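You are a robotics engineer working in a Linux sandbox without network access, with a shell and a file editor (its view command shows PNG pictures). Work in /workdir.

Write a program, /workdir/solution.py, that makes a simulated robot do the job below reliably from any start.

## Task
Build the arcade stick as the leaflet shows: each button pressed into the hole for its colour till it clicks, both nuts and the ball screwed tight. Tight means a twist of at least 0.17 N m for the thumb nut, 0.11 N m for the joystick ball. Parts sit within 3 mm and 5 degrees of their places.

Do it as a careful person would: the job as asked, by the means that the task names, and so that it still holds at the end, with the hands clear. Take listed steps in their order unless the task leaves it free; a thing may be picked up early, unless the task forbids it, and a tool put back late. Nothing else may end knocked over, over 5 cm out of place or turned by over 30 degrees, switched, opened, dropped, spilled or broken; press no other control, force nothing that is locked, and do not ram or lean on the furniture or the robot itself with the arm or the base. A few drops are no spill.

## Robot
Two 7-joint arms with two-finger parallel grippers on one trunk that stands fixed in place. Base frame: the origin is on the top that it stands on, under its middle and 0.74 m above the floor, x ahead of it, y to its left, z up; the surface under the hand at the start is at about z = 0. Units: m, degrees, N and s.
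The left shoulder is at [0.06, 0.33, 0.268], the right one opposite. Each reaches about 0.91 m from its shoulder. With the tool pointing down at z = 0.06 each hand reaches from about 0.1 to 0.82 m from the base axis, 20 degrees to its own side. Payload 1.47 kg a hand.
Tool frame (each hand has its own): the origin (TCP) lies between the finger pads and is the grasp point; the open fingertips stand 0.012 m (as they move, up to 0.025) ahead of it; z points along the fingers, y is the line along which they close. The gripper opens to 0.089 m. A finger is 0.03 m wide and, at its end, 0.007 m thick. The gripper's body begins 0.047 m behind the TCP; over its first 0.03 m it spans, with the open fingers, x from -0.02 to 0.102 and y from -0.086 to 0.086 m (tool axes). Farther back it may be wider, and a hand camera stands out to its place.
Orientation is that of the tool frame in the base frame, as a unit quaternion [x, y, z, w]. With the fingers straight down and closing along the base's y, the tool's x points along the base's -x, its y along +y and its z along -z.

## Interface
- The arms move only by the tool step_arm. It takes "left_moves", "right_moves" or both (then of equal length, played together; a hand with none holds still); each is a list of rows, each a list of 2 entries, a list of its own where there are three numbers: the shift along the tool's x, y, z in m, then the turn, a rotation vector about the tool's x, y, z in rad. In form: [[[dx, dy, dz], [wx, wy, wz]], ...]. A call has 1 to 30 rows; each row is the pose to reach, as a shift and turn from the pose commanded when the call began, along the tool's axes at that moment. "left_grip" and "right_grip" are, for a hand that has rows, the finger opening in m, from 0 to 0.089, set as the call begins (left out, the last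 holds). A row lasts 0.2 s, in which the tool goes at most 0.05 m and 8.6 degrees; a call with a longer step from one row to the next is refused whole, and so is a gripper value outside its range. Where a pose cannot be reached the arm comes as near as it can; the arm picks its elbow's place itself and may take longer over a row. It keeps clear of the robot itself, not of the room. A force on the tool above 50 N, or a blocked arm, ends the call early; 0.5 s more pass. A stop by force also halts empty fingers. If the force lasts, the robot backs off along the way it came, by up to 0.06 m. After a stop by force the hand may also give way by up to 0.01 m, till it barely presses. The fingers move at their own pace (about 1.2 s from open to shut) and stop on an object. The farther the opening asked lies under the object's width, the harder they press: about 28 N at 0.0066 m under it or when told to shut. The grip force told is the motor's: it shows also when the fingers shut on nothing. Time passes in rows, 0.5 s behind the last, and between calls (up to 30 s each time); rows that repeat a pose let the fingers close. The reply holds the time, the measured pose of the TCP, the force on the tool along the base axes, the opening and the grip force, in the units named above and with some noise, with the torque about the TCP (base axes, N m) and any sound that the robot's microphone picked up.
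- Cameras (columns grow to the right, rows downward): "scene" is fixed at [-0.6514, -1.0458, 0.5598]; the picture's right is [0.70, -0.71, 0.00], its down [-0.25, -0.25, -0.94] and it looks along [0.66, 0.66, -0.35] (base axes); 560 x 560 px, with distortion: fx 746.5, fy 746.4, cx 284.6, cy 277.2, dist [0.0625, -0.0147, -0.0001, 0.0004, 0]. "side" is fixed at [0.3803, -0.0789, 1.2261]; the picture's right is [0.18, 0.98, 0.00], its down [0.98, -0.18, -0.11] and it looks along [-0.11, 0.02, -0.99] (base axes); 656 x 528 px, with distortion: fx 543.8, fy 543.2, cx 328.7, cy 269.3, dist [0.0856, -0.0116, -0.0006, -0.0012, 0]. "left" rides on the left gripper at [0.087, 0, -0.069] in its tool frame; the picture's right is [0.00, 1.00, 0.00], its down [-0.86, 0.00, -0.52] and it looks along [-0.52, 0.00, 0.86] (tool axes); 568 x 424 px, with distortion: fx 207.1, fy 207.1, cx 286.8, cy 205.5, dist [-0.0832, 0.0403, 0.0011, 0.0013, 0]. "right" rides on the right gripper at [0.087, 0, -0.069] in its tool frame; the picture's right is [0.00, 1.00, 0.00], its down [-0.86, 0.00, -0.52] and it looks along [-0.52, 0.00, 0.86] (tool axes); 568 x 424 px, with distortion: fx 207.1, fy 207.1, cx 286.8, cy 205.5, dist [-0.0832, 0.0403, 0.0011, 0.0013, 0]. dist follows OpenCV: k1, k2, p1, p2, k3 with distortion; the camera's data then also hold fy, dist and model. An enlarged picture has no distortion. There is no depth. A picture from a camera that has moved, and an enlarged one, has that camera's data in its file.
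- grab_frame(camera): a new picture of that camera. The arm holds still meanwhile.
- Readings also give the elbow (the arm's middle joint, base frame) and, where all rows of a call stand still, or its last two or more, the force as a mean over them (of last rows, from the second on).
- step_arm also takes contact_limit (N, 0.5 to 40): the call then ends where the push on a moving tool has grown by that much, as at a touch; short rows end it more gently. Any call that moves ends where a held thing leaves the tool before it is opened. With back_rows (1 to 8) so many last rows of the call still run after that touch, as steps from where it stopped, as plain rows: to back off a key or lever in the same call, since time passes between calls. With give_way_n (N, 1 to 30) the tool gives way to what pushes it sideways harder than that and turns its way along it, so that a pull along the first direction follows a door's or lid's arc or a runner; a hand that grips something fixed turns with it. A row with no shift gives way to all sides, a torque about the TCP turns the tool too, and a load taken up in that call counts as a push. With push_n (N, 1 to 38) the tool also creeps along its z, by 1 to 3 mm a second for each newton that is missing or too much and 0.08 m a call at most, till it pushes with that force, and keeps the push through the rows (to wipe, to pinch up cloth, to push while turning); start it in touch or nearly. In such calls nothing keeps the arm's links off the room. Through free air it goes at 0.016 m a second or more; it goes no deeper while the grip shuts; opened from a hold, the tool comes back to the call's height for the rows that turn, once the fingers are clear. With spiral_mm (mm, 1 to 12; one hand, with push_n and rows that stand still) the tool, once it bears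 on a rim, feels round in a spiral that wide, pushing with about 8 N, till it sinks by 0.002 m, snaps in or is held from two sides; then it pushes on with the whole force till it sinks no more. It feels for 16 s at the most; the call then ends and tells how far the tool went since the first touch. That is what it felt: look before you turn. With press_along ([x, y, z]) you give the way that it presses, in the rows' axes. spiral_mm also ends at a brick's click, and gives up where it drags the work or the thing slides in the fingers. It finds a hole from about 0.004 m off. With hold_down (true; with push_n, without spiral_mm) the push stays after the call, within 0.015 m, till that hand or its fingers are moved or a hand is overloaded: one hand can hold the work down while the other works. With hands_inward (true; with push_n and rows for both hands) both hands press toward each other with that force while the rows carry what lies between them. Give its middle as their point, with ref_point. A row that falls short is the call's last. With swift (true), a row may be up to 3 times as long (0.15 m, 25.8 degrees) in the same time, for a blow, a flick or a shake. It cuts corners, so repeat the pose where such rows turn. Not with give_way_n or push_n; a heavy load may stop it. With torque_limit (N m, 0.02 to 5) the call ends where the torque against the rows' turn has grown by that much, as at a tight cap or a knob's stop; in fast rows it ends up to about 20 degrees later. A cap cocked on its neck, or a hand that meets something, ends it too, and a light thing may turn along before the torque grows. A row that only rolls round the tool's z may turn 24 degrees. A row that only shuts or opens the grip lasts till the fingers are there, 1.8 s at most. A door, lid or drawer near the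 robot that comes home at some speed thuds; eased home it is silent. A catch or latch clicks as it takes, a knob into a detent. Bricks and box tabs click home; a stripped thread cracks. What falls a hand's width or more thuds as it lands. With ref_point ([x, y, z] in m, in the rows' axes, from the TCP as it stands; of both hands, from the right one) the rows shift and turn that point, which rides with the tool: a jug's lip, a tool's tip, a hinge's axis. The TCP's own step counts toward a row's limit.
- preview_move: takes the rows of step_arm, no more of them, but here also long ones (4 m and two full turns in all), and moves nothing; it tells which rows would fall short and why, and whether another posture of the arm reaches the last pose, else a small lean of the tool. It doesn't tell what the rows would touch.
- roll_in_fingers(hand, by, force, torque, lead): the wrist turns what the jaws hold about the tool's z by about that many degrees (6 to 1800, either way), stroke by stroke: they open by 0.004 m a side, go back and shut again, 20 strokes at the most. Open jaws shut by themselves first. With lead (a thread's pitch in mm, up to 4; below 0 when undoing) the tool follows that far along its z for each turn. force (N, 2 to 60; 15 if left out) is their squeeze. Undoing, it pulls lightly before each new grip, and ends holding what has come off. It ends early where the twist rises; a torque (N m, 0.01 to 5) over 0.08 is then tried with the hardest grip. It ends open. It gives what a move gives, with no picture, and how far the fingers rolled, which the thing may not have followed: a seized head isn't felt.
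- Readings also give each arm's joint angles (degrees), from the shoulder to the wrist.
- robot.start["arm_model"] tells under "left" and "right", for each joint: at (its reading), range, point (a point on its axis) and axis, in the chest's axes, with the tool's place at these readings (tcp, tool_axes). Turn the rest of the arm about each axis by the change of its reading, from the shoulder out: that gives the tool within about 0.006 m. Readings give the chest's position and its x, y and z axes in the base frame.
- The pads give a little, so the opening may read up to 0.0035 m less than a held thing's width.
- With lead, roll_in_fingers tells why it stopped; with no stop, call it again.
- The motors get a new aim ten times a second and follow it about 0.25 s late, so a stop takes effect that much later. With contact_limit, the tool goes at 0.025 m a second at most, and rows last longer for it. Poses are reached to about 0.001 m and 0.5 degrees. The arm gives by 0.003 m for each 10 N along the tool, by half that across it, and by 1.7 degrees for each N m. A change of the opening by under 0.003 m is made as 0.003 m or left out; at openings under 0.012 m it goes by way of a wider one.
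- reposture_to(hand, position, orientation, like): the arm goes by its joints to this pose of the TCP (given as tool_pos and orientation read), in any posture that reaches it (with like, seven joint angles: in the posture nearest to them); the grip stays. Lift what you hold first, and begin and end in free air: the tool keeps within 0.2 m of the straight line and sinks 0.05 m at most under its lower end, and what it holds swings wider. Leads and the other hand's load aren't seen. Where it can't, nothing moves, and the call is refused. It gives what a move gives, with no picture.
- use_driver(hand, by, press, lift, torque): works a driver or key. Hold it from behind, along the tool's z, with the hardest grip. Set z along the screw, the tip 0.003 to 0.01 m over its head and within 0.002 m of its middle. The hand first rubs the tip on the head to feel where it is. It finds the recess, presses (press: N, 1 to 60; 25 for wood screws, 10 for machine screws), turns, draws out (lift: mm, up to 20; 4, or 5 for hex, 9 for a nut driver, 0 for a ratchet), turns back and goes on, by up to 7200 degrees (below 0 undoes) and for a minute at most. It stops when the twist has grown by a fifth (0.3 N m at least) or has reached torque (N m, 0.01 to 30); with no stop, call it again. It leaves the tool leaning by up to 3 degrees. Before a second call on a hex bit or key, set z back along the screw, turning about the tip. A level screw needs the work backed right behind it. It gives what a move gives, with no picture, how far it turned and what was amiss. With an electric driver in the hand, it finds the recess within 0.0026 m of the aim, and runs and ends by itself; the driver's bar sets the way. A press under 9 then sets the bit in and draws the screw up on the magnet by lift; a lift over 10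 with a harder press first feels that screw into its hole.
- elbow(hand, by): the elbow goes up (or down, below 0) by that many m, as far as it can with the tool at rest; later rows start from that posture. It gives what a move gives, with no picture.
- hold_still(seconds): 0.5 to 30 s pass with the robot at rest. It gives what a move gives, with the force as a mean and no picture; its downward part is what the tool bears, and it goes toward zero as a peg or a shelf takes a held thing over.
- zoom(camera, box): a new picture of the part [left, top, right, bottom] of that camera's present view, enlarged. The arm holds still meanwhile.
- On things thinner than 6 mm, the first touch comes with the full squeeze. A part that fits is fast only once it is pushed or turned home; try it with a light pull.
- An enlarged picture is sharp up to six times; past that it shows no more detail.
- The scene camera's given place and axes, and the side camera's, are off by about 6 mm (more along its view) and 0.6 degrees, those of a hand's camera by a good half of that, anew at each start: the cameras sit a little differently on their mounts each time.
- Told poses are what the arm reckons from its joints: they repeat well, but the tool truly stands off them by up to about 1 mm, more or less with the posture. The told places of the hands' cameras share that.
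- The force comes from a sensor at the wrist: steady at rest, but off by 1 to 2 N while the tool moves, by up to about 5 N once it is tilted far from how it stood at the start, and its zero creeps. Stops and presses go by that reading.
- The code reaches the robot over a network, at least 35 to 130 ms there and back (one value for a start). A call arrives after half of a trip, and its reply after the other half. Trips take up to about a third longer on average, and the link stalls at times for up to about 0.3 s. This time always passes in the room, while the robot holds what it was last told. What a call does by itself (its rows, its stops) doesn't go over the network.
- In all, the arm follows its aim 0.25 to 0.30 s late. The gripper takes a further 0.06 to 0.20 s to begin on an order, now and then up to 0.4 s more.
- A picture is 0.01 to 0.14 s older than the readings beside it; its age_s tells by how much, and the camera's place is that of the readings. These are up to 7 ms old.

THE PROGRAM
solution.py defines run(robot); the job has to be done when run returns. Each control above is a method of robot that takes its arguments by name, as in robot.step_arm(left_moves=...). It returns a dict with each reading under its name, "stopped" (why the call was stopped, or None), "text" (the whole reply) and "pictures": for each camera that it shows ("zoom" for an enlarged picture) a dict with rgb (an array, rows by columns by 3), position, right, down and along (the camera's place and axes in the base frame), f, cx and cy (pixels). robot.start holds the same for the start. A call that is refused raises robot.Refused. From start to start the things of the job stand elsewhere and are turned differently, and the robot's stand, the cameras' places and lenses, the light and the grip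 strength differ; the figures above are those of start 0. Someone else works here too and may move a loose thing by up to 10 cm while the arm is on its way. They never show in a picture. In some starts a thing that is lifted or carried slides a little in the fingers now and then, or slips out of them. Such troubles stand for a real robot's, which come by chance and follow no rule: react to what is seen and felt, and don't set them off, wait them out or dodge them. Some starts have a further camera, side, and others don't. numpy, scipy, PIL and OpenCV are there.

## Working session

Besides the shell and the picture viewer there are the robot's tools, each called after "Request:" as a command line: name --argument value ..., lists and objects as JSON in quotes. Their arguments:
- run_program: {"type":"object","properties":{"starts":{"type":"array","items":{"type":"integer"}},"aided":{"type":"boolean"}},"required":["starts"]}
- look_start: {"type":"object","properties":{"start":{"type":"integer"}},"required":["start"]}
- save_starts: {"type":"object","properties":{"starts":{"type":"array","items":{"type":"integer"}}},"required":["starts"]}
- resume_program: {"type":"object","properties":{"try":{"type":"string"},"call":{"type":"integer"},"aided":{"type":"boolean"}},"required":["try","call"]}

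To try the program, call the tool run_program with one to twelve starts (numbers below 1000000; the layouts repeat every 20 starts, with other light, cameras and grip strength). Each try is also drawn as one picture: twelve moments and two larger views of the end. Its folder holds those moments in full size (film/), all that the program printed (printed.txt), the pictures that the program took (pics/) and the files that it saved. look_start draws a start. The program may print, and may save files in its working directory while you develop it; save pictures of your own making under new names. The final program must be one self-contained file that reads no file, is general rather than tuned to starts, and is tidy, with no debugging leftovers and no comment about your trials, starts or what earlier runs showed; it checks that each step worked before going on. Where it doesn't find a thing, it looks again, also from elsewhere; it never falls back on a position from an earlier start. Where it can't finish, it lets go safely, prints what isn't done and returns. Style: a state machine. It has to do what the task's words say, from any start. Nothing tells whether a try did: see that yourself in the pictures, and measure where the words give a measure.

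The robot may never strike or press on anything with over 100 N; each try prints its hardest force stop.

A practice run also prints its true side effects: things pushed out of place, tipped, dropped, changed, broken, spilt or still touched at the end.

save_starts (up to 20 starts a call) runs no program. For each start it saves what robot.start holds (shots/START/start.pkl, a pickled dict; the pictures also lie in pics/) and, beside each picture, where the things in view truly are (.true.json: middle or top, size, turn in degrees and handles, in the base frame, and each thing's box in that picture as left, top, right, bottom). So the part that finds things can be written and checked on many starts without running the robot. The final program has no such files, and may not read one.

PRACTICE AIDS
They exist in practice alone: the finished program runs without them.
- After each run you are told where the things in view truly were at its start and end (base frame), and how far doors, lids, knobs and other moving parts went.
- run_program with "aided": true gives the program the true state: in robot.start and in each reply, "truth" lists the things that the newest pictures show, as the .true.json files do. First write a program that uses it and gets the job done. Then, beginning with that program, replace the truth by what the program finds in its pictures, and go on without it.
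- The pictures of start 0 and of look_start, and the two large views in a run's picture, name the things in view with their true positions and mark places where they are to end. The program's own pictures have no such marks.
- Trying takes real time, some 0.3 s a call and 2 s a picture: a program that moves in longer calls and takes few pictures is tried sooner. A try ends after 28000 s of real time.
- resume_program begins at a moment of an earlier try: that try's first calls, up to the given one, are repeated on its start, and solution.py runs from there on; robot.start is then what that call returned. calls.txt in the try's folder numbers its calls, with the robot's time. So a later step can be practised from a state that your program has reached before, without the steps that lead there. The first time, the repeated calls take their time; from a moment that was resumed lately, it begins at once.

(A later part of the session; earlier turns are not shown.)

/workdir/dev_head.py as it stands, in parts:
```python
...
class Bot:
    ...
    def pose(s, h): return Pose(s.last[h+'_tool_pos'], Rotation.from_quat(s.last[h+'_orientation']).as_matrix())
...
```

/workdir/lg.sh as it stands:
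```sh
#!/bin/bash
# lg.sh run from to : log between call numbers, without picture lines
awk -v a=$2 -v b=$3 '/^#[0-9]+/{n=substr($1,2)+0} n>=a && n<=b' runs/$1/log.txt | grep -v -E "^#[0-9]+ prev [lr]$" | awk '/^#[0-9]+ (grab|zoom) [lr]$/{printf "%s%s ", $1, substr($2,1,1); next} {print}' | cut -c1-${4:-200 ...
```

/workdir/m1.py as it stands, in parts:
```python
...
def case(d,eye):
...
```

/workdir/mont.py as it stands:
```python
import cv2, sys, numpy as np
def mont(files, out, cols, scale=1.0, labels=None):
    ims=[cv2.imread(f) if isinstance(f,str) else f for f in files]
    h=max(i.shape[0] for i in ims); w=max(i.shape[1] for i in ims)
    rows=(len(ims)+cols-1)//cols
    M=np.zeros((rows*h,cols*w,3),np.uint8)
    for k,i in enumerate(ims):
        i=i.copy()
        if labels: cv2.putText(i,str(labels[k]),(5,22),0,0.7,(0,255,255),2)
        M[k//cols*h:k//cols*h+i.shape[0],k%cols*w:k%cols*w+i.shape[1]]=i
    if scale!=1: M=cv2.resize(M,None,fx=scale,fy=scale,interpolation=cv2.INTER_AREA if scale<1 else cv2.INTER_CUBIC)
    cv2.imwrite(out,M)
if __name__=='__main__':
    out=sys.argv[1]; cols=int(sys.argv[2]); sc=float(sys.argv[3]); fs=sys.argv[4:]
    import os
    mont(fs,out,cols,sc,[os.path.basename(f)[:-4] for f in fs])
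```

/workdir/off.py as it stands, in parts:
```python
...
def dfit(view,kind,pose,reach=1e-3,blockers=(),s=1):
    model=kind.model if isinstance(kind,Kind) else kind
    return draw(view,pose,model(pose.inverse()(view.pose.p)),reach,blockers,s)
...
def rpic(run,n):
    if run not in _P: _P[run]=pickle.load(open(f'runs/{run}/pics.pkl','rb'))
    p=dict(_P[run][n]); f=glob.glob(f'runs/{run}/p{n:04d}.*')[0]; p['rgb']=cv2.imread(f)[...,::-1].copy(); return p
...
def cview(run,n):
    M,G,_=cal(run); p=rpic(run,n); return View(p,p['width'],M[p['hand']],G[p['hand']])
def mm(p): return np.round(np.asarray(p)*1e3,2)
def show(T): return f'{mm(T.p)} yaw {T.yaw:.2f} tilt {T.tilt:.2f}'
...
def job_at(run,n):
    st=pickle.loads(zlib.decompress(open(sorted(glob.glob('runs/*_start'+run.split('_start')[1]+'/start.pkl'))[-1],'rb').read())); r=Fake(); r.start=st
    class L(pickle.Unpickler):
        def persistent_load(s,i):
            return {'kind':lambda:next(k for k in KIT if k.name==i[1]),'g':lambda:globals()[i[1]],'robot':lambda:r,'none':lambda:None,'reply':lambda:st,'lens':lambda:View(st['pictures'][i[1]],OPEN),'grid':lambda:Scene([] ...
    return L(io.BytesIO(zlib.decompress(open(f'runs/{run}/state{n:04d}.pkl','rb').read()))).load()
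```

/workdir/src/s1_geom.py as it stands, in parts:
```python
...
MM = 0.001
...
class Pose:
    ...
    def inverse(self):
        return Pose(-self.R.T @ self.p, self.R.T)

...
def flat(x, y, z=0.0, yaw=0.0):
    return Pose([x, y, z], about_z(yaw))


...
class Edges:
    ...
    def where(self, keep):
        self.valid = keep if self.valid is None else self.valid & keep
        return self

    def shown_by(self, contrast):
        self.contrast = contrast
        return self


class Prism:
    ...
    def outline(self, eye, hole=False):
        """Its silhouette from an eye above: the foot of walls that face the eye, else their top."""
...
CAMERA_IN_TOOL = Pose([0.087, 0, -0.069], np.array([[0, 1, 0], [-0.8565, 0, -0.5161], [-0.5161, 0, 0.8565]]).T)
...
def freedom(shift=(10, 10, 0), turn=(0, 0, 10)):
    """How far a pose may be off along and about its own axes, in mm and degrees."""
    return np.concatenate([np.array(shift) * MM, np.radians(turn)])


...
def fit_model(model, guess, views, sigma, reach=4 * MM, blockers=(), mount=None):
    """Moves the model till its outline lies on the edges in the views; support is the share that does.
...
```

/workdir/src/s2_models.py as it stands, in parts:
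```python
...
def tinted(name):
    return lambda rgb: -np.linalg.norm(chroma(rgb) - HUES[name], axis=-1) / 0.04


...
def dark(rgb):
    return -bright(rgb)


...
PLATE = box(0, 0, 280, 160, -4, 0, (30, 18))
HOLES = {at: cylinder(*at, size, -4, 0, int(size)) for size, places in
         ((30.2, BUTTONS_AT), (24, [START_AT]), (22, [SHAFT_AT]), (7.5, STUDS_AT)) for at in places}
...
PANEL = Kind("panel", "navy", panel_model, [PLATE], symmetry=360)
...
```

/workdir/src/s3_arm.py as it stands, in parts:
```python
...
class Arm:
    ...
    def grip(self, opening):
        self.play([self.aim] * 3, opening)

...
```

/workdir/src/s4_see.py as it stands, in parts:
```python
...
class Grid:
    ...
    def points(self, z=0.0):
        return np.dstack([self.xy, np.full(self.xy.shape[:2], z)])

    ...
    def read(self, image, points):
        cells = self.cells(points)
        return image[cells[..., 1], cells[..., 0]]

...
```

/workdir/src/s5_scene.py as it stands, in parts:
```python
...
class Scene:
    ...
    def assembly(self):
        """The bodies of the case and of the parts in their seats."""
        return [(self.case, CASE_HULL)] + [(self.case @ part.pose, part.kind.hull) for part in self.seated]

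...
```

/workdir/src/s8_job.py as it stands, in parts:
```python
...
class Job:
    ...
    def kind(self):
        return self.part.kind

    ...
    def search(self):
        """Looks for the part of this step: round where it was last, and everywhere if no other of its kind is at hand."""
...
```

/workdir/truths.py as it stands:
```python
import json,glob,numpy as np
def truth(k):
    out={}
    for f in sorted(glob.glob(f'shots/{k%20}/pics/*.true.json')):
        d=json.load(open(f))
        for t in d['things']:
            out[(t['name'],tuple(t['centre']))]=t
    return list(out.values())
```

```bash
cd /workdir && ./lg.sh 034_start88 200 345 230
```

```text
#200g >>  fit check panel [298.7 149.4  50.1] yaw -90.1 tilt 0.2 moved [ 0.9 -0.5  0.6] sup 0.97 n 249
== CHOOSE after #200 
== APPROACH after #200 thumb nut left cost 1.1 seats True swing 0.0 from [282.6 -50.   -1.2] yaw 75.0 tilt 0.0 to [361.5 271.2  49.9] yaw -105.2 tilt 0.0
#202 237s step l  p 275.0,142.0,199.9 q 109,21,-83,120,21,105,175 F 4,-1,0 w 67.6/0 
#203 238s step l grip=0.0445 p 275.1,141.9,199.9 q 109,21,-82,120,21,105,175 F 4,-1,0 w 44.5/0 
#204 243s repo l  p 272.0,-32.7,200.4 q 62,-8,-3,130,-0,58,-45 F 0,-0,0 w 44.5/0 
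#206 245s step l  p 282.6,-50.2,117.9 q 62,4,-2,132,0,44,-45 F 0,-0,0 w 44.5/0 
== LOCATE after #206 
#207g #208z #209z #210z >>  fit locate thumb nut [281.5 -45.9  -0.9] yaw 75.0 tilt 0.0 moved [3.7 2.  0.3] sup 1.00 n 66
#211 251s step l lim=8 p 281.6,-45.9,64.0 q 61,10,-1,135,0,35,-46 F 0,0,0 w 44.5/0 
#212z >>  fit locate thumb nut [281.1 -46.8   1.3] yaw 75.0 tilt 0.0 moved [-1.   0.1  2.2] sup 0.88 n 116
== PICK after #212 
#213 254s step l lim=6 p 281.1,-46.6,30.6 q 61,15,-1,136,0,30,-46 F 0,0,0 w 44.5/0 
#214 255s step l grip=0.0 p 281.1,-46.6,30.5 q 61,15,-1,136,0,30,-46 F 0,0,0 w 23.1/28 
#215 256s step l lim=12 p 281.2,-46.6,37.6 q 60,14,-1,136,0,31,-46 F 0,-0,-0 w 23.1/28 
#216z >>  fit measure_grip thumb nut [280.1 -45.1   6.9] yaw 75.0 tilt 0.1 moved [ 1.2  1.4 -1.3] sup 0.89 n 51
>>  fit measure_grip thumb nut [280.1 -45.    6.9] yaw 75.0 tilt 0.2 moved [ 1.3  1.4 -1.3] sup 0.89 n 51
== CARRY after #216 
#218 262s step l  p 425.5,139.5,35.4 q 52,12,-24,141,10,29,28 F 0,-0,0 w 23.1/28 
#219 265s step l  p 360.5,272.7,95.7 q 41,-22,-32,160,-18,40,99 F 1,-0,-0 w 23.1/28 
== ALIGN after #219 
#220 266s step l  p 360.6,272.7,95.7 q 41,-22,-32,160,-18,40,99 F 0,-0,0 w 23.1/28 
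#221g #222z >>  fit measure_grip thumb nut [361.3 272.3  64.8] yaw -105.3 tilt 0.0 moved [-0.9 -0.6 -0.2] sup 0.91 n 52
>>  fit measure_grip thumb nut [361.2 271.9  64.5] yaw -105.3 tilt 0.3 moved [-0.5 -0.7 -0.5] sup 0.91 n 52
>>  fit measure_case panel [297.1 145.2  48. ] yaw -90.4 tilt 0.0 moved [ 4.2 -1.9 -2. ] sup 0.65 n 51
#223 268s step l  p 359.1,267.0,91.9 q 41,-21,-32,160,-17,39,99 F 0,-0,-0 w 23.1/28 
== INSERT after #223 
#224 269s step l lim=5 p 359.8,267.1,90.2 q 41,-20,-32,160,-17,39,99 F 0,-0,1 w 23.1/28 stopped in row 1 (left hand): TOUCH
#225 279s step l push_n=8 spiral_mm=2.5 p 360.8,270.5,86.1 q 40,-19,-31,160,-16,38,98 F 0,1,1 w 23.1/28 the left tool went since the first touch: [0.0008, 0.0035, -0.0042] stopped in row 3 (left hand): it sank and bears again, or 
#226 280s step l  p 360.8,270.5,86.1 q 40,-19,-31,160,-16,38,98 F 0,0,0 w 23.1/28 
!! TROUBLE insert the thumb nut stands 7.2 mm over its seat
== RECOVER after #226 foot [-3.8  0.4  7.2]
#227 281s step l lim=8 p 361.3,271.0,88.8 q 40,-19,-30,160,-16,38,98 F 0,0,4 w 23.1/28 stopped in row 2 (left hand): TOUCH
#228 283s step l grip=0.0301 p 361.2,271.0,88.8 q 40,-19,-30,160,-16,39,98 F 0,0,0 w 30.4/0 
#229 284s step l  p 359.9,271.3,137.1 q 38,-27,-27,156,-16,50,99 F 0,-0,0 w 30.4/0 
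== SEARCH after #229 
#231 286s step l  p 359.9,271.1,197.3 q 38,-34,-24,150,-16,63,100 F 0,-0,0 w 30.4/0 
#232 289s repo l  p 361.7,270.8,200.2 q 11,-31,0,150,0,61,-0 F 0,0,0 w 30.4/0 
#233g #234z #235z >>  add thumb nut [387.9 271.   -3.4] yaw 0.0 tilt 0.0
#236z == CHOOSE after #236 
== APPROACH after #236 thumb nut left cost 3.7 seats True swing 0.0 from [387.9 271.   -3.4] yaw -165.0 tilt 0.0 to [360.  266.8  48. ] yaw -105.4 tilt 0.0
#237 308s step l grip=0.0445 p 361.6,270.9,200.1 q 11,-31,0,150,-0,61,0 F -0,-0,0 w 44.5/0 
#238 309s repo l  p 388.2,271.4,199.9 q 10,-25,0,146,0,59,25 F -0,-0,0 w 44.5/0 
#240 311s step l  p 387.9,271.1,116.3 q 10,-16,1,154,0,42,25 F 0,-0,0 w 44.5/0 
== LOCATE after #240 
#241g #242z #243z #244z >>  fit locate thumb nut [387.8 270.   -4.6] yaw -165.0 tilt 0.0 moved [ 0.3  1.  -1.2] sup 0.85 n 56
#245 325s step l lim=8 p 388.0,270.4,73.6 q 9,-9,1,156,0,33,25 F -0,-0,2 w 44.5/1 stopped in row 2 (left hand): TOUCH
!! TROUBLE locate the left hand was stopped short: stopped in row 2 (left hand): the force on the tool changed by as much as was asked; the commanded pose now lies on the row's line, as far along as the tool got
== RECOVER after #245 
#246 326s step l  p 387.3,270.5,133.6 q 9,-18,1,152,0,46,25 F 0,-0,0 w 44.5/0 
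== CHOOSE after #246 
== APPROACH after #246 thumb nut left cost 5.0 seats True swing 0.0 from [565.2 104.5  -0.8] yaw 150.0 tilt 0.0 to [360.  266.8  48. ] yaw -105.4 tilt 0.0
#248 329s step l  p 387.4,270.5,200.3 q 9,-25,1,146,0,59,25 F 0,-0,0 w 44.5/0 
#249 331s repo l  p 443.0,159.7,199.7 q 20,-8,4,130,0,58,-6 F 0,-0,0 w 44.5/0 
#251 335s step l  p 565.0,104.2,118.1 q 23,23,1,106,-1,52,-6 F -0,-0,0 w 44.5/0 
== LOCATE after #251 
#252g #253z #254z #255z #256z #257z >>  fit locate thumb nut [561.8 106.   -0.4] yaw 150.0 tilt 0.0 moved [3.7 0.4 0.4] sup 1.00 n 66
#258 351s step l lim=8 p 561.3,105.7,63.8 q 23,27,1,109,-1,44,-5 F 0,-0,0 w 44.5/0 
#259z >>  fit locate thumb nut [562.5 105.7   1.3] yaw 150.0 tilt 0.0 moved [-0.8 -0.   1.7] sup 1.00 n 132
== PICK after #259 
#260 353s step l lim=6 p 562.2,105.3,31.1 q 23,31,1,110,-1,39,-5 F -1,0,1 w 44.5/0 
#261 355s step l grip=0.0 p 562.3,105.3,30.4 q 23,31,1,109,-1,39,-5 F -1,0,0 w 24.4/28 
#262 356s step l lim=12 p 561.9,105.4,37.9 q 23,30,1,109,-1,41,-5 F 0,0,-0 w 24.4/28 
#263z >>  fit measure_grip thumb nut [560.9 105.1   7.8] yaw 149.7 tilt 0.1 moved [ 0.7  0.7 -0.7] sup 0.98 n 58
>>  fit measure_grip thumb nut [560.7 105.2   7.7] yaw 149.7 tilt 0.3 moved [ 0.9  0.7 -0.8] sup 1.00 n 59
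== CARRY after #263 
#265 362s step l  p 441.5,204.2,35.0 q 25,9,-7,143,2,28,46 F 0,-0,0 w 24.4/28 
#266 364s step l  p 359.8,267.6,92.3 q 22,-18,-11,160,-6,38,91 F 0,-0,-0 w 24.4/28 
== ALIGN after #266 
#267 365s step l  p 359.8,267.5,92.3 q 22,-18,-11,160,-6,38,91 F 0,-0,-0 w 24.4/28 
#268g #269z >>  fit measure_grip thumb nut [360.7 267.2  62. ] yaw -105.4 tilt 0.1 moved [-0.6  0.2 -0.3] sup 1.00 n 59
>>  fit measure_grip thumb nut [360.6 266.8  61.6] yaw -105.4 tilt 0.3 moved [-0.2  0.1 -0.6] sup 1.00 n 59
>>  fit measure_case panel [295.7 145.9  47.9] yaw -90.0 tilt 0.0 moved [-0.6 -1.4 -2.1] sup 0.64 n 59
#270 367s step l  p 356.4,268.6,91.2 q 22,-19,-11,161,-6,38,91 F 0,-0,-0 w 24.4/28 
== INSERT after #270 
#271 368s step l lim=5 p 357.1,268.3,89.3 q 22,-18,-11,161,-6,37,91 F 0,0,-0 w 24.4/28 stopped in row 1 (left hand): TOUCH
#272 381s step l push_n=8 spiral_mm=2.5 p 358.9,270.1,85.7 q 21,-17,-11,160,-5,37,90 F -0,0,2 w 23.1/28 the left tool went since the first touch: [0.0011, 0.0023, -0.0033] stopped in row 3 (left hand): it sank and bears again, or 
#273 382s step l  p 358.8,270.2,86.6 q 21,-17,-11,160,-5,38,90 F 0,-0,-0 w 23.1/28 
!! TROUBLE insert the thumb nut stands 8.3 mm over its seat
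== RECOVER after #273 foot [-2.4  1.   8.3]
#274 383s step l lim=8 p 358.3,270.4,93.2 q 21,-18,-11,160,-5,39,90 F 0,-0,-0 w 23.1/28 
== ALIGN after #274 
#275 384s step l  p 356.7,268.6,93.7 q 21,-19,-10,161,-6,38,90 F 0,0,-0 w 23.1/28 
#276g #277z >>  fit measure_grip thumb nut [360.4 274.8  68.6] yaw -105.2 tilt 0.1 moved [-7.   1.   5.2] sup 0.45 n 25
>>  fit measure_grip thumb nut [358.7 270.8  65.1] yaw -105.2 tilt 6.7 moved [-2.7  0.4  1.8] sup 0.51 n 29
>>  fit measure_case panel [295.7 146.   47.8] yaw -90.0 tilt 0.0 moved [-0.1 -0.  -2.2] sup 0.67 n 59
#278 386s step l  p 355.2,262.4,89.5 q 20,-18,-4,161,-12,38,100 F 0,0,-0 w 23.1/28 
== INSERT after #278 
#279 387s step l lim=5 p 355.1,261.8,86.1 q 20,-17,-4,161,-12,37,101 F -0,-0,1 w 23.1/28 stopped in row 1 (left hand): TOUCH
#280 392s step l push_n=8 spiral_mm=2.5 p 352.9,259.1,80.4 q 19,-16,-3,162,-12,36,102 F -0,-0,1 w 23.1/28 the left tool went since the first touch: [-0.0026, -0.0025, -0.0058] stopped in row 3 (left hand): it sank and bears again,
#281 393s step l  p 353.1,259.0,80.4 q 19,-16,-3,162,-12,36,102 F -0,0,0 w 23.1/28 
== THREAD after #281 foot [ 4.1 -0.9  4.5]
#282 397s step l push_n=4 p 354.0,263.6,86.4 q 40,-19,-26,161,-24,39,-51 F -1,1,4 w 23.1/28 
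#283 398s step l  p 353.1,263.9,86.2 q 40,-19,-26,161,-24,39,-51 F 0,0,0 w 23.1/28 
#284 399s step l lim=4 p 353.6,263.9,90.7 q 40,-20,-26,161,-24,40,-51 F 0,-0,-0 w 23.1/28 
#285 400s step l lim=3 p 353.2,263.7,85.7 q 40,-19,-26,161,-24,39,-51 F 0,0,-0 w 23.1/28 stopped in row 2 (left hand): TOUCH
#286 402s step l grip=0.0344 p 353.3,263.7,85.7 q 40,-19,-26,161,-24,39,-51 F 0,0,0 w 34.3/0 
#287 405s step l  p 353.4,263.7,86.0 q 16,-18,0,162,-10,37,99 F -0,0,0 w 34.3/0 
#288z >>  fit centre_on thumb nut [355.9 266.3  54.8] yaw -105.0 tilt 0.0 moved [ 2.7  0.5 -3.1] sup 0.38 n 25
!! TROUBLE thread the thumb nut is not on its thread
== RECOVER after #288 
#289 406s step l grip=0.0383 p 353.3,263.7,85.8 q 16,-18,0,162,-10,37,99 F -0,0,0 w 38.5/0 
#290 408s step l  p 353.6,263.7,140.5 q 16,-26,0,158,-8,49,97 F -0,0,0 w 38.5/0 
== SEARCH after #290 
#292 409s step l  p 353.1,263.6,200.5 q 16,-32,1,151,-7,62,95 F -0,0,0 w 38.5/0 
#293 412s repo l  p 535.3,117.3,199.9 q 22,11,2,108,-0,61,0 F -0,-0,0 w 38.5/0 
#294g #295z #296z #298 417s step l  p 443.5,159.0,199.7 q 22,-8,2,130,0,57,-0 F 0,-0,0 w 38.5/0 
#299 420s repo l  p 535.2,117.8,199.3 q 22,11,2,108,-0,61,120 F 0,-0,0 w 38.5/0 
#300g #301z >>  add ball [ 521.6 -156.2   -0.6] yaw 0.0 tilt 0.0
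#302z #303z #305 435s step l  p 443.3,158.7,200.0 q 22,-8,2,130,0,57,119 F 0,0,0 w 38.5/0 
#306 441s repo l  p 535.2,118.0,199.7 q 23,11,1,108,-0,61,-120 F -0,-0,-0 w 38.5/0 
#307g #308z >>  add thumb nut [354.1 269.2  52.1] yaw -119.8 tilt 26.2
== CHOOSE after #308 
== APPROACH after #308 thumb nut left cost 2.6 seats True swing 0.0 from [354.1 269.2  52.1] yaw 88.7 tilt 26.2 to [357.7 268.   47.8] yaw -120.0 tilt 0.0
#310 450s step l  p 443.6,158.3,199.6 q 22,-7,2,130,0,58,-120 F 0,-0,0 w 38.5/0 
#311 451s step l grip=0.0445 p 443.7,158.3,199.5 q 22,-7,2,130,0,58,-120 F 0,-0,0 w 44.5/0 
#312 454s repo l  p 353.4,256.7,199.5 q 29,-22,1,144,-24,73,-51 F 0,0,0 w 44.5/0 
#314 455s step l  p 353.7,256.3,168.3 q 29,-19,1,147,-24,67,-49 F 0,0,0 w 44.5/0 
== LOCATE after #314 
#315g #316z #317z #318z >>  fit locate thumb nut [352.8 268.2  53.3] yaw 88.7 tilt 27.0 moved [-0.4  1.3  1.5] sup 1.00 n 66
#319 465s step l lim=8 p 351.9,254.4,114.0 q 28,-12,2,151,-28,58,-44 F 0,0,0 w 44.5/0 
#320z >>  fit locate thumb nut [352.7 267.5  53.8] yaw 88.7 tilt 26.1 moved [-0.4  0.1  0.8] sup 1.00 n 132
== PICK after #320 
#321 467s step l lim=6 p 352.1,254.6,79.9 q 27,-7,2,152,-30,51,-40 F 0,0,0 w 44.5/0 
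#322 469s step l grip=0.0 p 352.1,254.5,80.0 q 27,-7,2,152,-30,51,-40 F 0,0,0 w 23.1/28 
#323 470s step l lim=12 p 352.3,254.4,87.1 q 27,-8,2,152,-29,53,-41 F 0,-0,0 w 23.1/28 
#324z >>  fit measure_grip thumb nut [351.1 267.6  61.1] yaw 88.6 tilt 26.2 moved [0.3 1.5 0.2] sup 0.89 n 51
>>  fit measure_grip thumb nut [351.2 268.8  60.8] yaw 88.6 tilt 27.1 moved [ 1.3  1.5 -0.5] sup 0.91 n 52
== CARRY after #324 
#326 476s step l  p 356.4,267.5,92.1 q 11,-17,-0,159,4,40,48 F 0,0,-0 w 23.1/29 
#327 477s step l  p 356.7,268.7,92.1 q 7,-19,5,161,2,38,70 F 0,0,-0 w 23.1/28 
== ALIGN after #327 
#328 478s step l  p 356.5,268.8,92.0 q 7,-19,5,161,2,38,70 F 0,0,-0 w 23.1/28 
#329g #330z >>  fit measure_grip thumb nut [357.4 268.4  62.8] yaw -120.1 tilt 0.2 moved [-0.3 -0.5 -0. ] sup 0.91 n 52
>>  fit measure_grip thumb nut [357.1 267.9  62.4] yaw -120.1 tilt 0.3 moved [ 0.2 -0.5 -0.5] sup 0.91 n 52
>>  fit measure_case panel [295.8 146.7  48.8] yaw -89.9 tilt 0.0 moved [-0.7  0.1 -1.2] sup 0.68 n 41
#331 480s step l  p 356.5,268.7,90.8 q 7,-18,5,161,2,37,70 F 0,0,-0 w 23.1/28 
== INSERT after #331 
#332 481s step l lim=5 p 356.4,268.7,89.0 q 7,-18,6,161,2,37,70 F -0,0,1 w 23.1/28 stopped in row 1 (left hand): TOUCH
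#333 491s step l push_n=8 spiral_mm=2.5 p 357.3,271.9,84.8 q 6,-18,5,162,3,35,69 F 0,0,0 w 23.1/28 the left tool went since the first touch: [0.0001, 0.0035, -0.0042] stopped in row 3 (left hand): it sank and bears again, or is he
#334 492s step l  p 357.3,271.9,84.8 q 6,-18,5,162,3,35,69 F 0,0,0 w 23.1/28 
!! TROUBLE insert the thumb nut stands 6.8 mm over its seat
== RECOVER after #334 foot [-2.5 -0.5  6.8]
#335 493s step l lim=8 p 356.5,272.4,84.6 q 6,-18,5,162,3,35,69 F -0,-0,-1 w 23.1/28 stopped in row 2 (left hand): TOUCH
#336 494s step l grip=0.0301 p 356.5,272.4,84.6 q 6,-18,5,162,3,35,69 F 0,0,0 w 30.4/0 
#337 496s step l  p 356.4,272.1,140.1 q 6,-27,5,158,3,48,69 F 0,0,0 w 30.4/0 
== SEARCH after #337 
#339 497s step l  p 356.6,272.1,200.4 q 6,-33,5,151,3,61,68 F 0,0,-0 w 30.4/0 
#340 500s repo l  p 357.6,272.0,199.9 q 11,-32,0,151,0,61,0 F 0,0,0 w 30.4/0 
#341g #342z #343z #344z >>  add thumb nut [355.4 273.7  54.6] yaw 0.0 tilt 0.0
== CHOOSE after #344 
== APPROACH after #344 thumb nut left cost 1.1 seats True swing 0.0 from [355.4 273.7  54.6] yaw 180.0 tilt 0.0 to [357.6 268.8  48.8] yaw -104.9 tilt 0.0
#345 513s step l grip=0.0445 p 357.7,272.0,199.9 q 11,-32,0,151,0,61,-0 F 0,0,0 w 44.5/0 
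```

```bash
cd /workdir && cat > t1.py <<'E'
exec(open('off.py').read())
run='034_start88'
j=job_at(run,219); print(show(j.scene.case))
P0=flat(*j.scene.case.p[:2],.05,j.scene.case.yaw); P1=flat(.2971,.1452,.048,-90.4)
ims=[]
for n in (221,222):
    v=cview(run,n); print(n,mm(v.pose.p))
    ims+= [dfit(v,panel_model,P0,4e-3),dfit(v,panel_model,P1,1e-3)]
mont(ims,'my/a.png',2,1.3)
E
python3 t1.py; grep -n "def fit_model" -A48 src/s1_geom.py
```

```text
[299.02 149.43  -0.06] yaw -90.21 tilt 0.00
221 [388.19 356.38 162.58]
222 [388.19 356.38 162.58]
453:def fit_model(model, guess, views, sigma, reach=4 * MM, blockers=(), mount=None):
454-    """Moves the model till its outline lies on the edges in the views; support is the share that does.
455-
456-    Given a first guess of mount, the offset of the camera on its mount, that is fitted too."""
457-    calibrate = mount is not None
458-    sigma = np.concatenate([sigma, freedom((6, 6, 6), (0.7, 0.7, 0.7)) * calibrate])
459-    x = np.concatenate([np.zeros(6), mount if calibrate else np.zeros(6)])
460-    reaches = [reach * 0.6 ** k for k in range(12) if reach * 0.6 ** k > 0.7 * MM] + [0.7 * MM] * 2
461-
462-    def cameras(x):
463-        return [view.told.nudged(x[6:]) if calibrate else view.pose for view in views]
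464-
465-    def errors(x, found_only=True):
466-        pose = guess.nudged(x[:6])
467-        each = [m.errors(camera.inverse() @ pose) for m, camera in zip(matches, cameras(x))]
468-        return np.concatenate([e[m.found] if found_only else np.where(m.found, e, np.inf) for e, m in zip(each, matches)])
469-
470-    for reach in reaches:
471-        pose = guess.nudged(x[:6])
472-        for view, camera in zip(views, cameras(x)):
473-            view.pose = camera
474-        matches = [match_edges(view, pose, model(pose.inverse()(view.pose.p)), reach, blockers) for view in views]
475-        if sum(m.found.sum() for m in matches) < 8:
476-            return Fit(guess, 0.0, 0)
477-        scale = np.concatenate([m.scale[m.found] for m in matches])
478-        x = solve(errors, x, sigma, np.maximum(0.4 * reach * scale, 0.7))
479-    scale = np.concatenate([m.scale for m in matches])
480-    close = np.abs(errors(x, False)) < np.maximum(0.35 * MM * scale, 1.0)
481-    return Fit(guess.nudged(x[:6]), float(close.mean()), int(close.sum()), x[6:])
```

View /workdir/my/a.png

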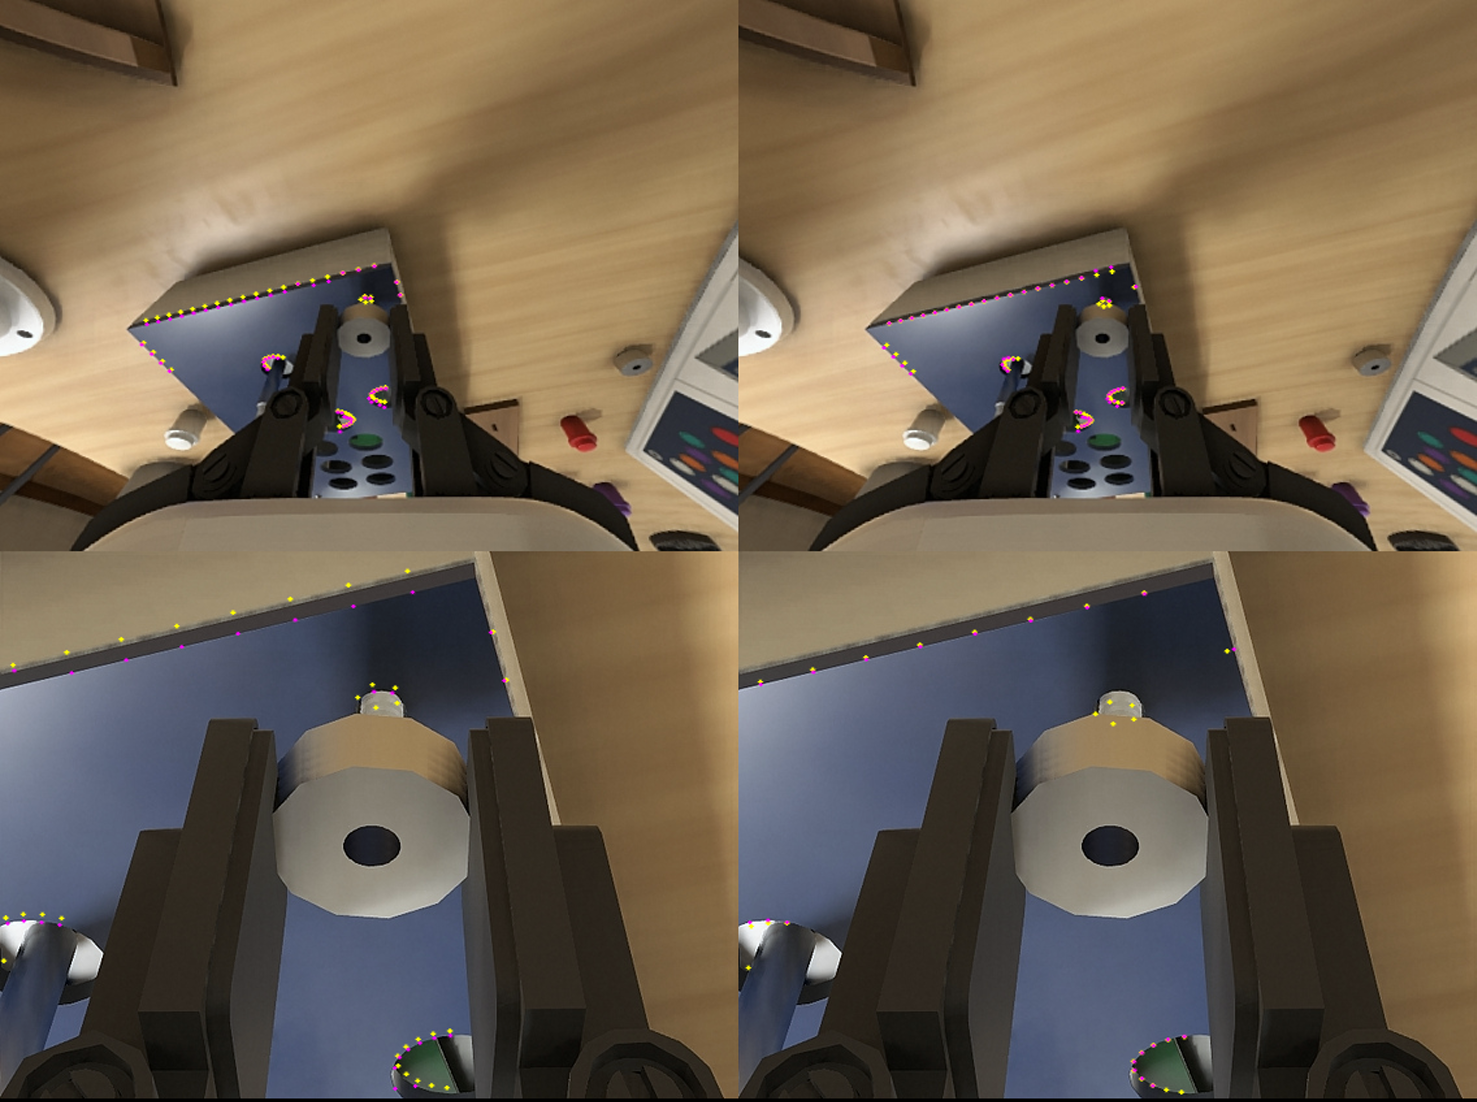

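```bash
cd /workdir && grep -n "^class Edges" -A32 src/s1_geom.py; grep -n "^def match_edges" -A48 src/s1_geom.py; grep -n "def outline" -A16 src/s1_geom.py; grep -n "def ring" -A12 src/s1_geom.py
```

```text
94:class Edges:
95-    """Points on the outline of a model, with tangents and directions that lead out of it."""
96-    points: np.ndarray
97-    tangents: np.ndarray
98-    outward: np.ndarray
99-    contrast: object = None
100-    valid: np.ndarray = None
101-
102-    def where(self, keep):
103-        self.valid = keep if self.valid is None else self.valid & keep
104-        return self
105-
106-    def shown_by(self, contrast):
107-        self.contrast = contrast
108-        return self
109-
110-
111-class Prism:
112-    """An upright solid, or hole, between the heights z0 and z1."""
113-    z0 = z1 = 0.0
114-
115-    def rim(self):
116-        raise NotImplementedError
117-
118-    def beside(self, points):
119-        """How far the points lie outside it as seen from above."""
120-        raise NotImplementedError
121-
122-    def span(self, start, direction):
123-        raise NotImplementedError
124-
125-    def limbs(self, eye):
126-        """The points of its rim that the eye sees farthest to the right and to the left."""
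386:def match_edges(view, pose, groups, reach, blockers=()):
387-    """Looks across each outline point, up to reach metres either way, for the edge in the picture."""
388-    parts, first = [], 0
389-    for edges in groups:
390-        points = pose(edges.points)
391-        keep = view.sees(points) & ~behind(points, view.pose.p, blockers) & (True if edges.valid is None else edges.valid)
392-        index = np.flatnonzero(keep)
393-        first += len(points)
394-        if not len(index):
395-            continue
396-        points = points[index]
397-        pixels = view.project(points)
398-        along = unit(view.project(points + edges.tangents[index] @ pose.R.T * 1e-4) - pixels)
399-        normals = along[:, ::-1] * [1, -1]
400-        out = np.sum((view.project(points + edges.outward[index] @ pose.R.T * 1e-4) - pixels) * normals, axis=1)
401-        normals *= np.where(out < 0, -1, 1)[:, None]
402-        scale = view.focal[0] / view.pose.inverse()(points)[:, 2]
403-        half = int(np.clip(reach * np.median(scale), 2, 80))
404-        steps = np.arange(-half - 4, half + 5.0)
405-        line = pixels[:, None] + steps[None, :, None] * normals[:, None]
406-        profile = sum(view.colours(line + along[:, None] * shift) for shift in (-2, -1, 0, 1, 2)) / 5
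407-        level = edges.contrast(profile)
408-        drop = (level[:, 2:-6] + level[:, 3:-5] - level[:, 5:-3] - level[:, 6:-2]) / 2
409-        if drop.ndim == 3:
410-            drop = np.linalg.norm(drop, axis=-1)
411-        best = np.argmax(drop * np.exp(-0.5 * (steps[4:-4] / (half + 1)) ** 2), axis=1)
412-        rows = np.arange(len(best))[:, None]
413-        around = profile[rows, best[:, None] + np.arange(1, 8)]
414-        change = around[:, :2].mean(axis=1) - around[:, -2:].mean(axis=1)
415-        slope = np.maximum(np.einsum("nkc,nc->nk", around[:, :-1] - around[:, 1:], change), 0)
416-        slope = np.maximum(slope - 0.25 * slope.max(axis=1, keepdims=True), 0) + 1e-6
417-        offset = steps[4:-4][best] + slope @ np.arange(-2.5, 3) / slope.sum(axis=1)
418-        found = drop[rows[:, 0], best] > 1.0
419-        parts.append((edges.points[index], pixels + offset[:, None] * normals, normals, scale, found,
420-                      index + first - len(edges.points)))
421-    if not parts:
422-        return Match(view, np.zeros((0, 3)), np.zeros((0, 2)), np.zeros((0, 2)), np.zeros(0), np.zeros(0, bool),
423-                     np.zeros(0, int))
424-    return Match(view, *(np.concatenate(column) for column in zip(*parts)))
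425-
426-
427-def solve(errors, start, sigma, noise):
428-    """Robust Gauss-Newton for the parameters whose sigma, the prior's width round zero, is not 0."""
429-    x, free = np.array(start, float), np.flatnonzero(sigma)
430-    for _ in range(4):
431-        e = errors(x)
432-        jacobian = np.column_stack([(errors(x + np.eye(len(x))[i] * 1e-5) - e) / 1e-5 for i in free])
433-        weight = 1 / (1 + (e / noise) ** 2) ** 1.5 / noise ** 2
434-        prior = 1 / sigma[free] ** 2
143:    def outline(self, eye, hole=False):
144-        """Its silhouette from an eye above: the foot of walls that face the eye, else their top."""
145-        xy, normal = self.rim()
146-        facing = np.sum(normal * (eye[:2] - xy), axis=1) * (-1 if hole else 1) > 0
147-        edges = self.ring(np.where(facing, self.z0, self.z1), hole)
148-        if hole:
149-            ray = eye - edges.points
150-            for z in (self.z0, self.z1):
151-                crossing = edges.points + ray * ((z - edges.points[:, 2]) / ray[:, 2])[:, None]
152-                edges.where(self.covers(crossing, 0.01 * MM))
153-        return edges
154-
155-    def ends(self, eye):
156-        """What its two rims add to its silhouette, from an eye anywhere."""
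157-        xy, normal = self.rim()
158-        facing = np.sum(normal * (eye[:2] - xy), axis=1) > 0
159-        return [self.ring(self.z0).where(facing != (eye[2] < self.z0)), self.ring(self.z1).where(facing != (eye[2] > self.z1))]
137:    def ring(self, z, hole=False):
138-        xy, normal = self.rim()
139-        points = np.column_stack([xy, np.broadcast_to(z, len(xy))])
140-        outward = np.column_stack([normal, np.zeros(len(xy))]) * (-1 if hole else 1)
141-        return Edges(points, np.cross(UP, outward), outward)
142-
143-    def outline(self, eye, hole=False):
144-        """Its silhouette from an eye above: the foot of walls that face the eye, else their top."""
145-        xy, normal = self.rim()
146-        facing = np.sum(normal * (eye[:2] - xy), axis=1) * (-1 if hole else 1) > 0
147-        edges = self.ring(np.where(facing, self.z0, self.z1), hole)
148-        if hole:
149-            ray = eye - edges.points
```

```bash
cd /workdir && for d in runs/*_start*; do if [ -f $d/pics.pkl ] && [ -f $d/cal.pkl ]; then n=$(grep -c "fit measure_case panel" $d/log.txt); [ $n -gt 5 ] && echo -n "$(basename $d):$n "; fi; done; echo; du -sh runs; df -h . | tail -1; cat > t6.py <<'E'
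# regression of measure_case on the recorded ALIGN views
exec(open('off.py').read())
import sys
def cases(run):
    L=open(f'runs/{run}/log.txt').read().split('\n'); out=[]; st=None; pics=[]
    for l in L:
        m=re.match(r'== (\w+) after #(\d+)',l)
        if m: st=(m[1],int(m[2])); pics=[]
        m=re.match(r'#(\d+) (grab|zoom)',l)
        if m: pics.append(int(m[1]))
        m=re.search(r'fit measure_case panel \[(.*?)\] yaw (\S+).*sup (\S+) n (\d+)',l)
        if m and st[0]=='ALIGN': out.append((st[1],pics[-2:],np.array(m[1].split(),float),float(m[2]),float(m[3])))
    return out
def side(rgb): return tinted('navy')(rgb)+dark(rgb)
def model2(eye):
    o=PLATE.outline(eye); low=o.points[:,2]<-1e-3
    return [PLATE.outline(eye).where(~low).shown_by(tinted('navy')),PLATE.outline(eye).where(low).shown_by(side)]+[h.outline(eye,True).shown_by(tinted('navy')) for h in HOLES.values()]
def model3(eye):
    o=PLATE.outline(eye); low=o.points[:,2]<-1e-3
    hs=[h.outline(eye,True) for h in HOLES.values()]
    return [PLATE.outline(eye).where(~low).shown_by(tinted('navy')),PLATE.outline(eye).where(low).shown_by(side)]+[h.where(h.points[:,2]>-1e-3).shown_by(tinted('navy')) for h in hs]
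MODELS={'old':panel_model,'m2':model2,'m3':model3}
if __name__=='__main__':
  for run in sys.argv[1:]:
    print(run)
    for n,pics,p,yaw,sup in cases(run):
        try: j=job_at(run,n)
        except Exception as e: print(n,'nostate'); continue
        vs=[cview(run,k) for k in pics]; sc=j.scene
        arm_tool=vs[0].told@CAMERA_IN_TOOL.inverse()
        bl=[b for b in sc.assembly()[1:] if b[1] is not PANEL.hull]+[(arm_tool@j.grip.inverse(),j.kind.hull)]
        guess=flat(*sc.case.p[:2],.05,sc.case.yaw); seatp=j.goal.p*[1,1,0]
        s=f'{n:4d} {j.kind.name[:8]:8s}'
        for name,m in MODELS.items():
            f=fit_model(m,guess,vs,freedom((3,3,2),(0,0,1)),4*MM,bl)
            d=mm(f.pose(seatp)-guess(seatp)); s+=f' | {d[0]:5.1f} {d[1]:5.1f} {d[2]:5.1f} {f.support:.2f} {f.count:3d}'
        print(s)
E
python3 t6.py 034_start88 034_start89
```

```text
024_start42:18 025_start40:6 026_start40:34 027_start65:16 027_start69:21 030_start81:9 033_start81:7 034_start85:7 034_start86:17 034_start89:17 
2.3G	runs
/dev/vda        252G  3.8G   78G   5% /
034_start88
 219 thumb nu |  -1.2  -4.8  -2.2 0.63  51 |  -0.2  -0.3   0.9 0.76  65 |  -0.2  -0.2   1.1 0.89  54
 266 thumb nu |  -2.4   1.1  -2.1 0.62  57 |  -1.0   5.1   0.7 0.84  74 |  -1.0   5.2   0.8 0.89  56
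 274 thumb nu |  -0.1   0.0  -2.2 0.63  57 |   1.4   4.4   0.8 0.72  63 |   1.3   4.4   0.9 0.84  51
 327 thumb nu |  -0.1   0.8  -1.2 0.70  42 |   1.3   4.0   0.9 0.77  48 |   1.3   3.8   0.8 0.87  47
 359 thumb nu |  -3.2   0.6  -1.9 0.66  58 |  -2.3   4.7   0.8 0.76  67 |  -2.3   4.7   0.9 0.89  57
034_start89
 209 thumb nu |  -0.0   1.0   0.8 0.84 106 |  -0.0   1.1   0.8 0.85 107 |  -0.0   1.1   0.8 0.99  93
 282 thumb nu |   1.7  -0.3   0.2 0.91 191 |   1.7  -0.3   0.2 0.91 191 |   1.7  -0.3   0.2 0.92  96
 368 start bu |  -0.9  -0.2   0.3 0.87 156 |  -0.9  -0.2   0.3 0.87 157 |  -0.9  -0.1   0.3 0.89 113
 399 orange b |   0.0  -0.4   0.4 0.85 232 |   0.0  -0.4   0.4 0.85 232 |   0.0  -0.4   0.3 0.97 180
 435 teal but |  -2.8  -0.5   0.5 0.90 261 |  -2.8  -0.5   0.5 0.91 263 |  -2.8  -0.5   0.4 0.94 164
 464 white bu |   0.6  -0.1   0.4 0.87 167 |   0.6  -0.1   0.4 0.87 167 |   0.6  -0.1   0.3 0.94 119
 497 purple b |  -3.2  -0.5   0.2 0.88 181 |  -3.2  -0.5   0.2 0.88 181 |  -3.2  -0.4   0.1 0.96 127
 638 teal but |  -1.2  -0.1   0.4 0.88 202 |  -1.2  -0.1   0.4 0.88 202 |  -1.2  -0.1   0.3 0.99 155
 804 purple b |  -0.5  -0.8   0.4 0.89 175 |  -0.5  -0.8   0.4 0.89 175 |  -0.5  -0.8   0.3 0.98 146
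 858 orange b |  -1.0   0.3   0.3 0.92  87 |  -1.0   0.3   0.3 0.92  87 |  -1.1   0.3   0.3 0.93  79
 888 white bu |  -2.1   0.1   0.6 0.86  86 |  -2.1   0.1   0.6 0.86  86 |  -2.0   0.1   0.6 0.88  80
 914 sleeve   |  -0.2  -0.1   0.2 0.78  89 |  -0.2  -0.1   0.2 0.78  89 |  -0.2  -0.0   0.2 0.85  85
 939 washer   |  -0.1  -0.1   0.8 0.78  89 |  -0.1  -0.1   0.8 0.78  89 |  -0.1  -0.2   0.8 0.86  89
 939 washer   |   0.1  -0.3   0.4 0.88  92 |   0.1  -0.3   0.4 0.88  92 |   0.1  -0.3   0.4 0.91  88
 974 ball     |   0.0   0.7   0.8 0.98  56 |   0.0   0.7   0.8 0.98  56 |   0.0   0.7   0.8 0.98  56
```

```bash
cd /workdir && python3 t6.py 034_start86 027_start65 2>&1 | cut -c1-130; cat > t7.py <<'E'
exec(open('t6.py').read().split("if __name__")[0])
for run in sys.argv[1:]:
    L=open(f'runs/{run}/log.txt').read().split('\n'); pics=[]; print(run)
    for l in L:
        m=re.match(r'#(\d+) (grab|zoom)',l)
        if m: pics.append(int(m[1]))
        m=re.search(r'fit (measure_grip|locate|check) panel \[(.*?)\] yaw (\S+) tilt (\S+).*sup (\S+) n (\d+)',l)
        if m:
            k=3 if m[1]=='measure_grip' and pics[-3]==pics[-1]-2 and rpic(run,pics[-1])['f']>300 else 1
            vs=[cview(run,n) for n in pics[-k:]]; g=flat(*np.array(m[2].split(),float)*MM,float(m[3]))
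            s=f'{pics[-1]} {m[1]:12s} {k} tilt {m[4]}'
            for name,mod in MODELS.items():
                f=fit_model(mod,g,vs,freedom((4,4,4),(3,3,3)),5*MM)
                d=mm(f.pose([.122,-.062,0])-g([.122,-.062,0])); s+=f' | {d[0]:5.1f} {d[1]:5.1f} {d[2]:5.1f} {f.support:.2f} {f.count:3d}'
            print(s)
E
python3 t7.py 034_start88 034_start86 034_start89
```

```text
034_start86
 220 thumb nu |  -0.8   0.2  -0.1 0.71  57 |  -0.8   0.2  -0.1 0.72  58 |  -1.1   0.2  -0.2 0.86  55
 287 thumb nu |   1.5  -2.0  -0.3 0.89 248 |   1.5  -2.0  -0.3 0.89 248 |   1.5  -1.9  -0.2 0.95 122
 465 start bu |  -1.1   0.7   0.4 0.74 203 |  -1.1   0.7   0.4 0.75 206 |  -1.1   0.7   0.4 0.86 151
 498 orange b |  -1.2   0.3   0.7 0.78 258 |  -1.2   0.3   0.7 0.78 258 |  -1.0   0.3   0.7 0.90 174
 534 teal but |  -0.6  -0.6   0.8 0.81 233 |  -0.6  -0.6   0.8 0.81 233 |  -0.3  -0.5   0.9 0.90 151
 567 white bu |  -3.3   2.0  -0.1 0.75 180 |  -3.3   2.0  -0.1 0.75 180 |  -3.3   1.9  -0.2 0.93 138
 603 purple b |  -0.5   0.3  -0.1 0.83 181 |  -0.5   0.3  -0.1 0.83 181 |  -0.5   0.3  -0.1 0.99 127
 657 teal but |   2.8   1.2   0.1 0.83 169 |   2.8   1.2   0.1 0.83 169 |   2.8   1.2   0.1 0.91 131
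 684 purple b |  -0.7  -0.6   0.3 0.85 170 |  -0.7  -0.6   0.3 0.85 170 |  -0.7  -0.6   0.2 0.93 142
 719 orange b |  -0.3  -0.2   0.3 0.99 122 |  -0.3  -0.2   0.3 0.99 122 |  -0.3  -0.2   0.4 0.99  89
 752 white bu |  -1.7   0.8   0.2 0.86  77 |  -1.7   0.8   0.2 0.86  77 |  -1.7   0.8   0.2 0.91  73
 779 sleeve   |   0.1   1.8  -0.0 0.77 122 |   0.1   1.8  -0.1 0.77 123 |   0.1   1.8  -0.0 0.78 109
 804 washer   |  -0.3  -0.2  -0.3 0.83  77 |  -0.3  -0.2  -0.4 0.83  77 |  -0.3  -0.2  -0.3 0.88  71
 804 washer   |  -0.2  -0.3  -0.2 0.84  73 |  -0.2  -0.3  -0.2 0.84  73 |  -0.2  -0.3  -0.2 0.92  70
 833 ball     |  -0.2  -0.2   0.5 0.96  49 |  -0.2  -0.2   0.5 0.96  49 |  -0.2  -0.2   0.5 0.96  49
027_start65
 203 thumb nu |   0.2  -0.3  -0.5 0.79 263 |   0.3   0.1  -0.3 0.81 270 |   0.3   0.1  -0.2 0.93 184
 203 thumb nu |  -0.0  -0.4  -0.5 0.84 203 |   0.2  -0.0  -0.3 0.90 215 |   0.2   0.0  -0.2 0.98 139
 283 thumb nu |   2.8   0.8   0.7 0.91 288 |   2.8   0.8   0.7 0.91 288 |   2.7   0.9   0.7 0.97 168
 310 thumb nu |  -0.1  -0.1   0.4 0.90 291 |  -0.1  -0.1   0.4 0.90 291 |  -0.2  -0.0   0.5 0.97 175
 310 thumb nu |  -0.2  -0.0   0.4 0.93 250 |  -0.2  -0.0   0.4 0.93 250 |  -0.3  -0.0   0.5 0.96 149
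 390 start bu |  -0.3   0.1   0.5 0.79 264 |  -0.3   0.1   0.5 0.78 263 |  -0.3   0.2   0.5 0.92 190
 390 start bu |  -0.3   0.5   0.3 0.78 182 |  -0.3   0.5   0.3 0.81 190 |  -0.3   0.5   0.3 0.92 143
 442 orange b |  -0.6   0.0   0.6 0.88 327 |  -0.6   0.0   0.6 0.88 327 |  -0.5   0.1   0.5 1.00 202
 442 orange b |  -0.7   0.2   0.7 0.82 262 |  -0.7   0.2   0.7 0.82 262 |  -0.6   0.2   0.6 0.98 162
 475 teal but |   1.0  -0.1   0.5 0.83 236 |   1.0  -0.1   0.5 0.83 236 |   0.9  -0.2   0.5 0.99 158
 475 teal but |   1.0  -0.2   0.3 0.84 211 |   1.0  -0.2   0.3 0.84 211 |   0.9  -0.3   0.2 0.99 152
034_start88
170 locate       1 tilt 0.0 |   0.0   0.1   0.6 0.95 236 |   0.0   0.1   0.6 0.95 236 |   0.1   0.0   0.4 0.98 128
170 locate       1 tilt 0.0 |  -0.5  -1.7   1.8 0.23  66 |  -0.5  -1.7   1.8 0.23  66 |  -0.4  -1.5   1.6 0.43  63
172 locate       1 tilt 0.0 |   0.1   0.1   0.7 0.93 215 |   0.1   0.1   0.7 0.93 215 |   0.2   0.1   0.6 0.99 125
176 measure_grip 1 tilt 0.4 |  -0.1   0.1   0.8 0.92 178 |  -0.1   0.1   0.8 0.92 178 |  -0.0   0.0   0.7 0.99 108
183 measure_grip 3 tilt 0.1 |  -0.0  -0.1   0.1 0.93 220 |  -0.0  -0.1   0.1 0.93 220 |  -0.0  -0.1   0.1 0.96 133
188 measure_grip 3 tilt 0.1 |   0.1  -0.1   0.2 0.92 218 |   0.1  -0.1   0.2 0.92 218 |   0.1  -0.1   0.2 0.99 136
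200 check        1 tilt 0.2 |  -0.1   0.2   1.4 0.94 250 |  -0.1   0.2   1.4 0.94 250 |  -0.0   0.3   1.2 0.99 132
034_start86
170 locate       1 tilt 0.0 |  -0.1   0.1  -0.4 0.93 247 |  -0.1   0.1  -0.4 0.93 247 |  -0.0   0.0  -0.4 1.00 133
170 locate       1 tilt 0.0 |   0.0   0.0   0.6 0.31  60 |   0.0   0.0   0.6 0.31  60 |  -0.5   0.1  -0.3 0.54  59
172 locate       1 tilt 0.0 |  -0.1   0.0  -0.5 0.87 217 |  -0.1   0.0  -0.5 0.87 217 |  -0.0  -0.0  -0.5 1.00 134
176 measure_grip 1 tilt 0.5 |   0.1   0.0  -0.8 0.85 206 |   0.1   0.0  -0.8 0.85 206 |   0.1   0.1  -0.7 0.98 123
183 measure_grip 3 tilt 0.7 |  -0.1  -0.0  -1.4 0.91 361 |  -0.1  -0.0  -1.4 0.91 361 |  -0.1  -0.1  -1.4 0.97 194
188 measure_grip 3 tilt 0.6 |  -0.0   0.0  -0.9 0.85 342 |  -0.0   0.0  -0.9 0.85 342 |  -0.0   0.1  -0.8 0.98 197
200 check        1 tilt 0.6 |   0.1  -0.1  -0.4 0.95 254 |   0.1  -0.1  -0.4 0.95 254 |   0.1   0.0  -0.7 0.97 129
034_start89
161 locate       1 tilt 0.0 |  -0.1   0.1  -0.3 0.90 243 |  -0.1   0.1  -0.3 0.90 243 |   0.0   0.1  -0.3 0.99 134
161 locate       1 tilt 0.0 |   0.7  -1.1   2.1 0.29  60 |   0.7  -1.1   2.1 0.29  60 |   0.2   0.0   0.2 0.47  53
163 locate       1 tilt 0.0 |  -0.1   0.0  -0.2 0.86 218 |  -0.1   0.0  -0.2 0.86 218 |  -0.0   0.1  -0.2 0.98 128
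167 measure_grip 1 tilt 0.3 |   0.1  -0.0  -0.5 0.84 207 |   0.1  -0.0  -0.5 0.84 207 |   0.1   0.1  -0.5 0.98 122
173 measure_grip 3 tilt 0.4 |   0.1  -0.0  -0.7 0.89 395 |   0.1  -0.0  -0.7 0.89 395 |   0.1  -0.1  -0.7 0.96 203
178 measure_grip 3 tilt 0.3 |  -0.0   0.0  -0.4 0.89 398 |  -0.0   0.0  -0.4 0.89 398 |  -0.0   0.1  -0.3 0.98 208
190 check        1 tilt 0.5 |   0.1   0.0  -0.1 0.96 258 |   0.1   0.0  -0.1 0.96 258 |   0.1   0.1  -0.2 0.99 132
```

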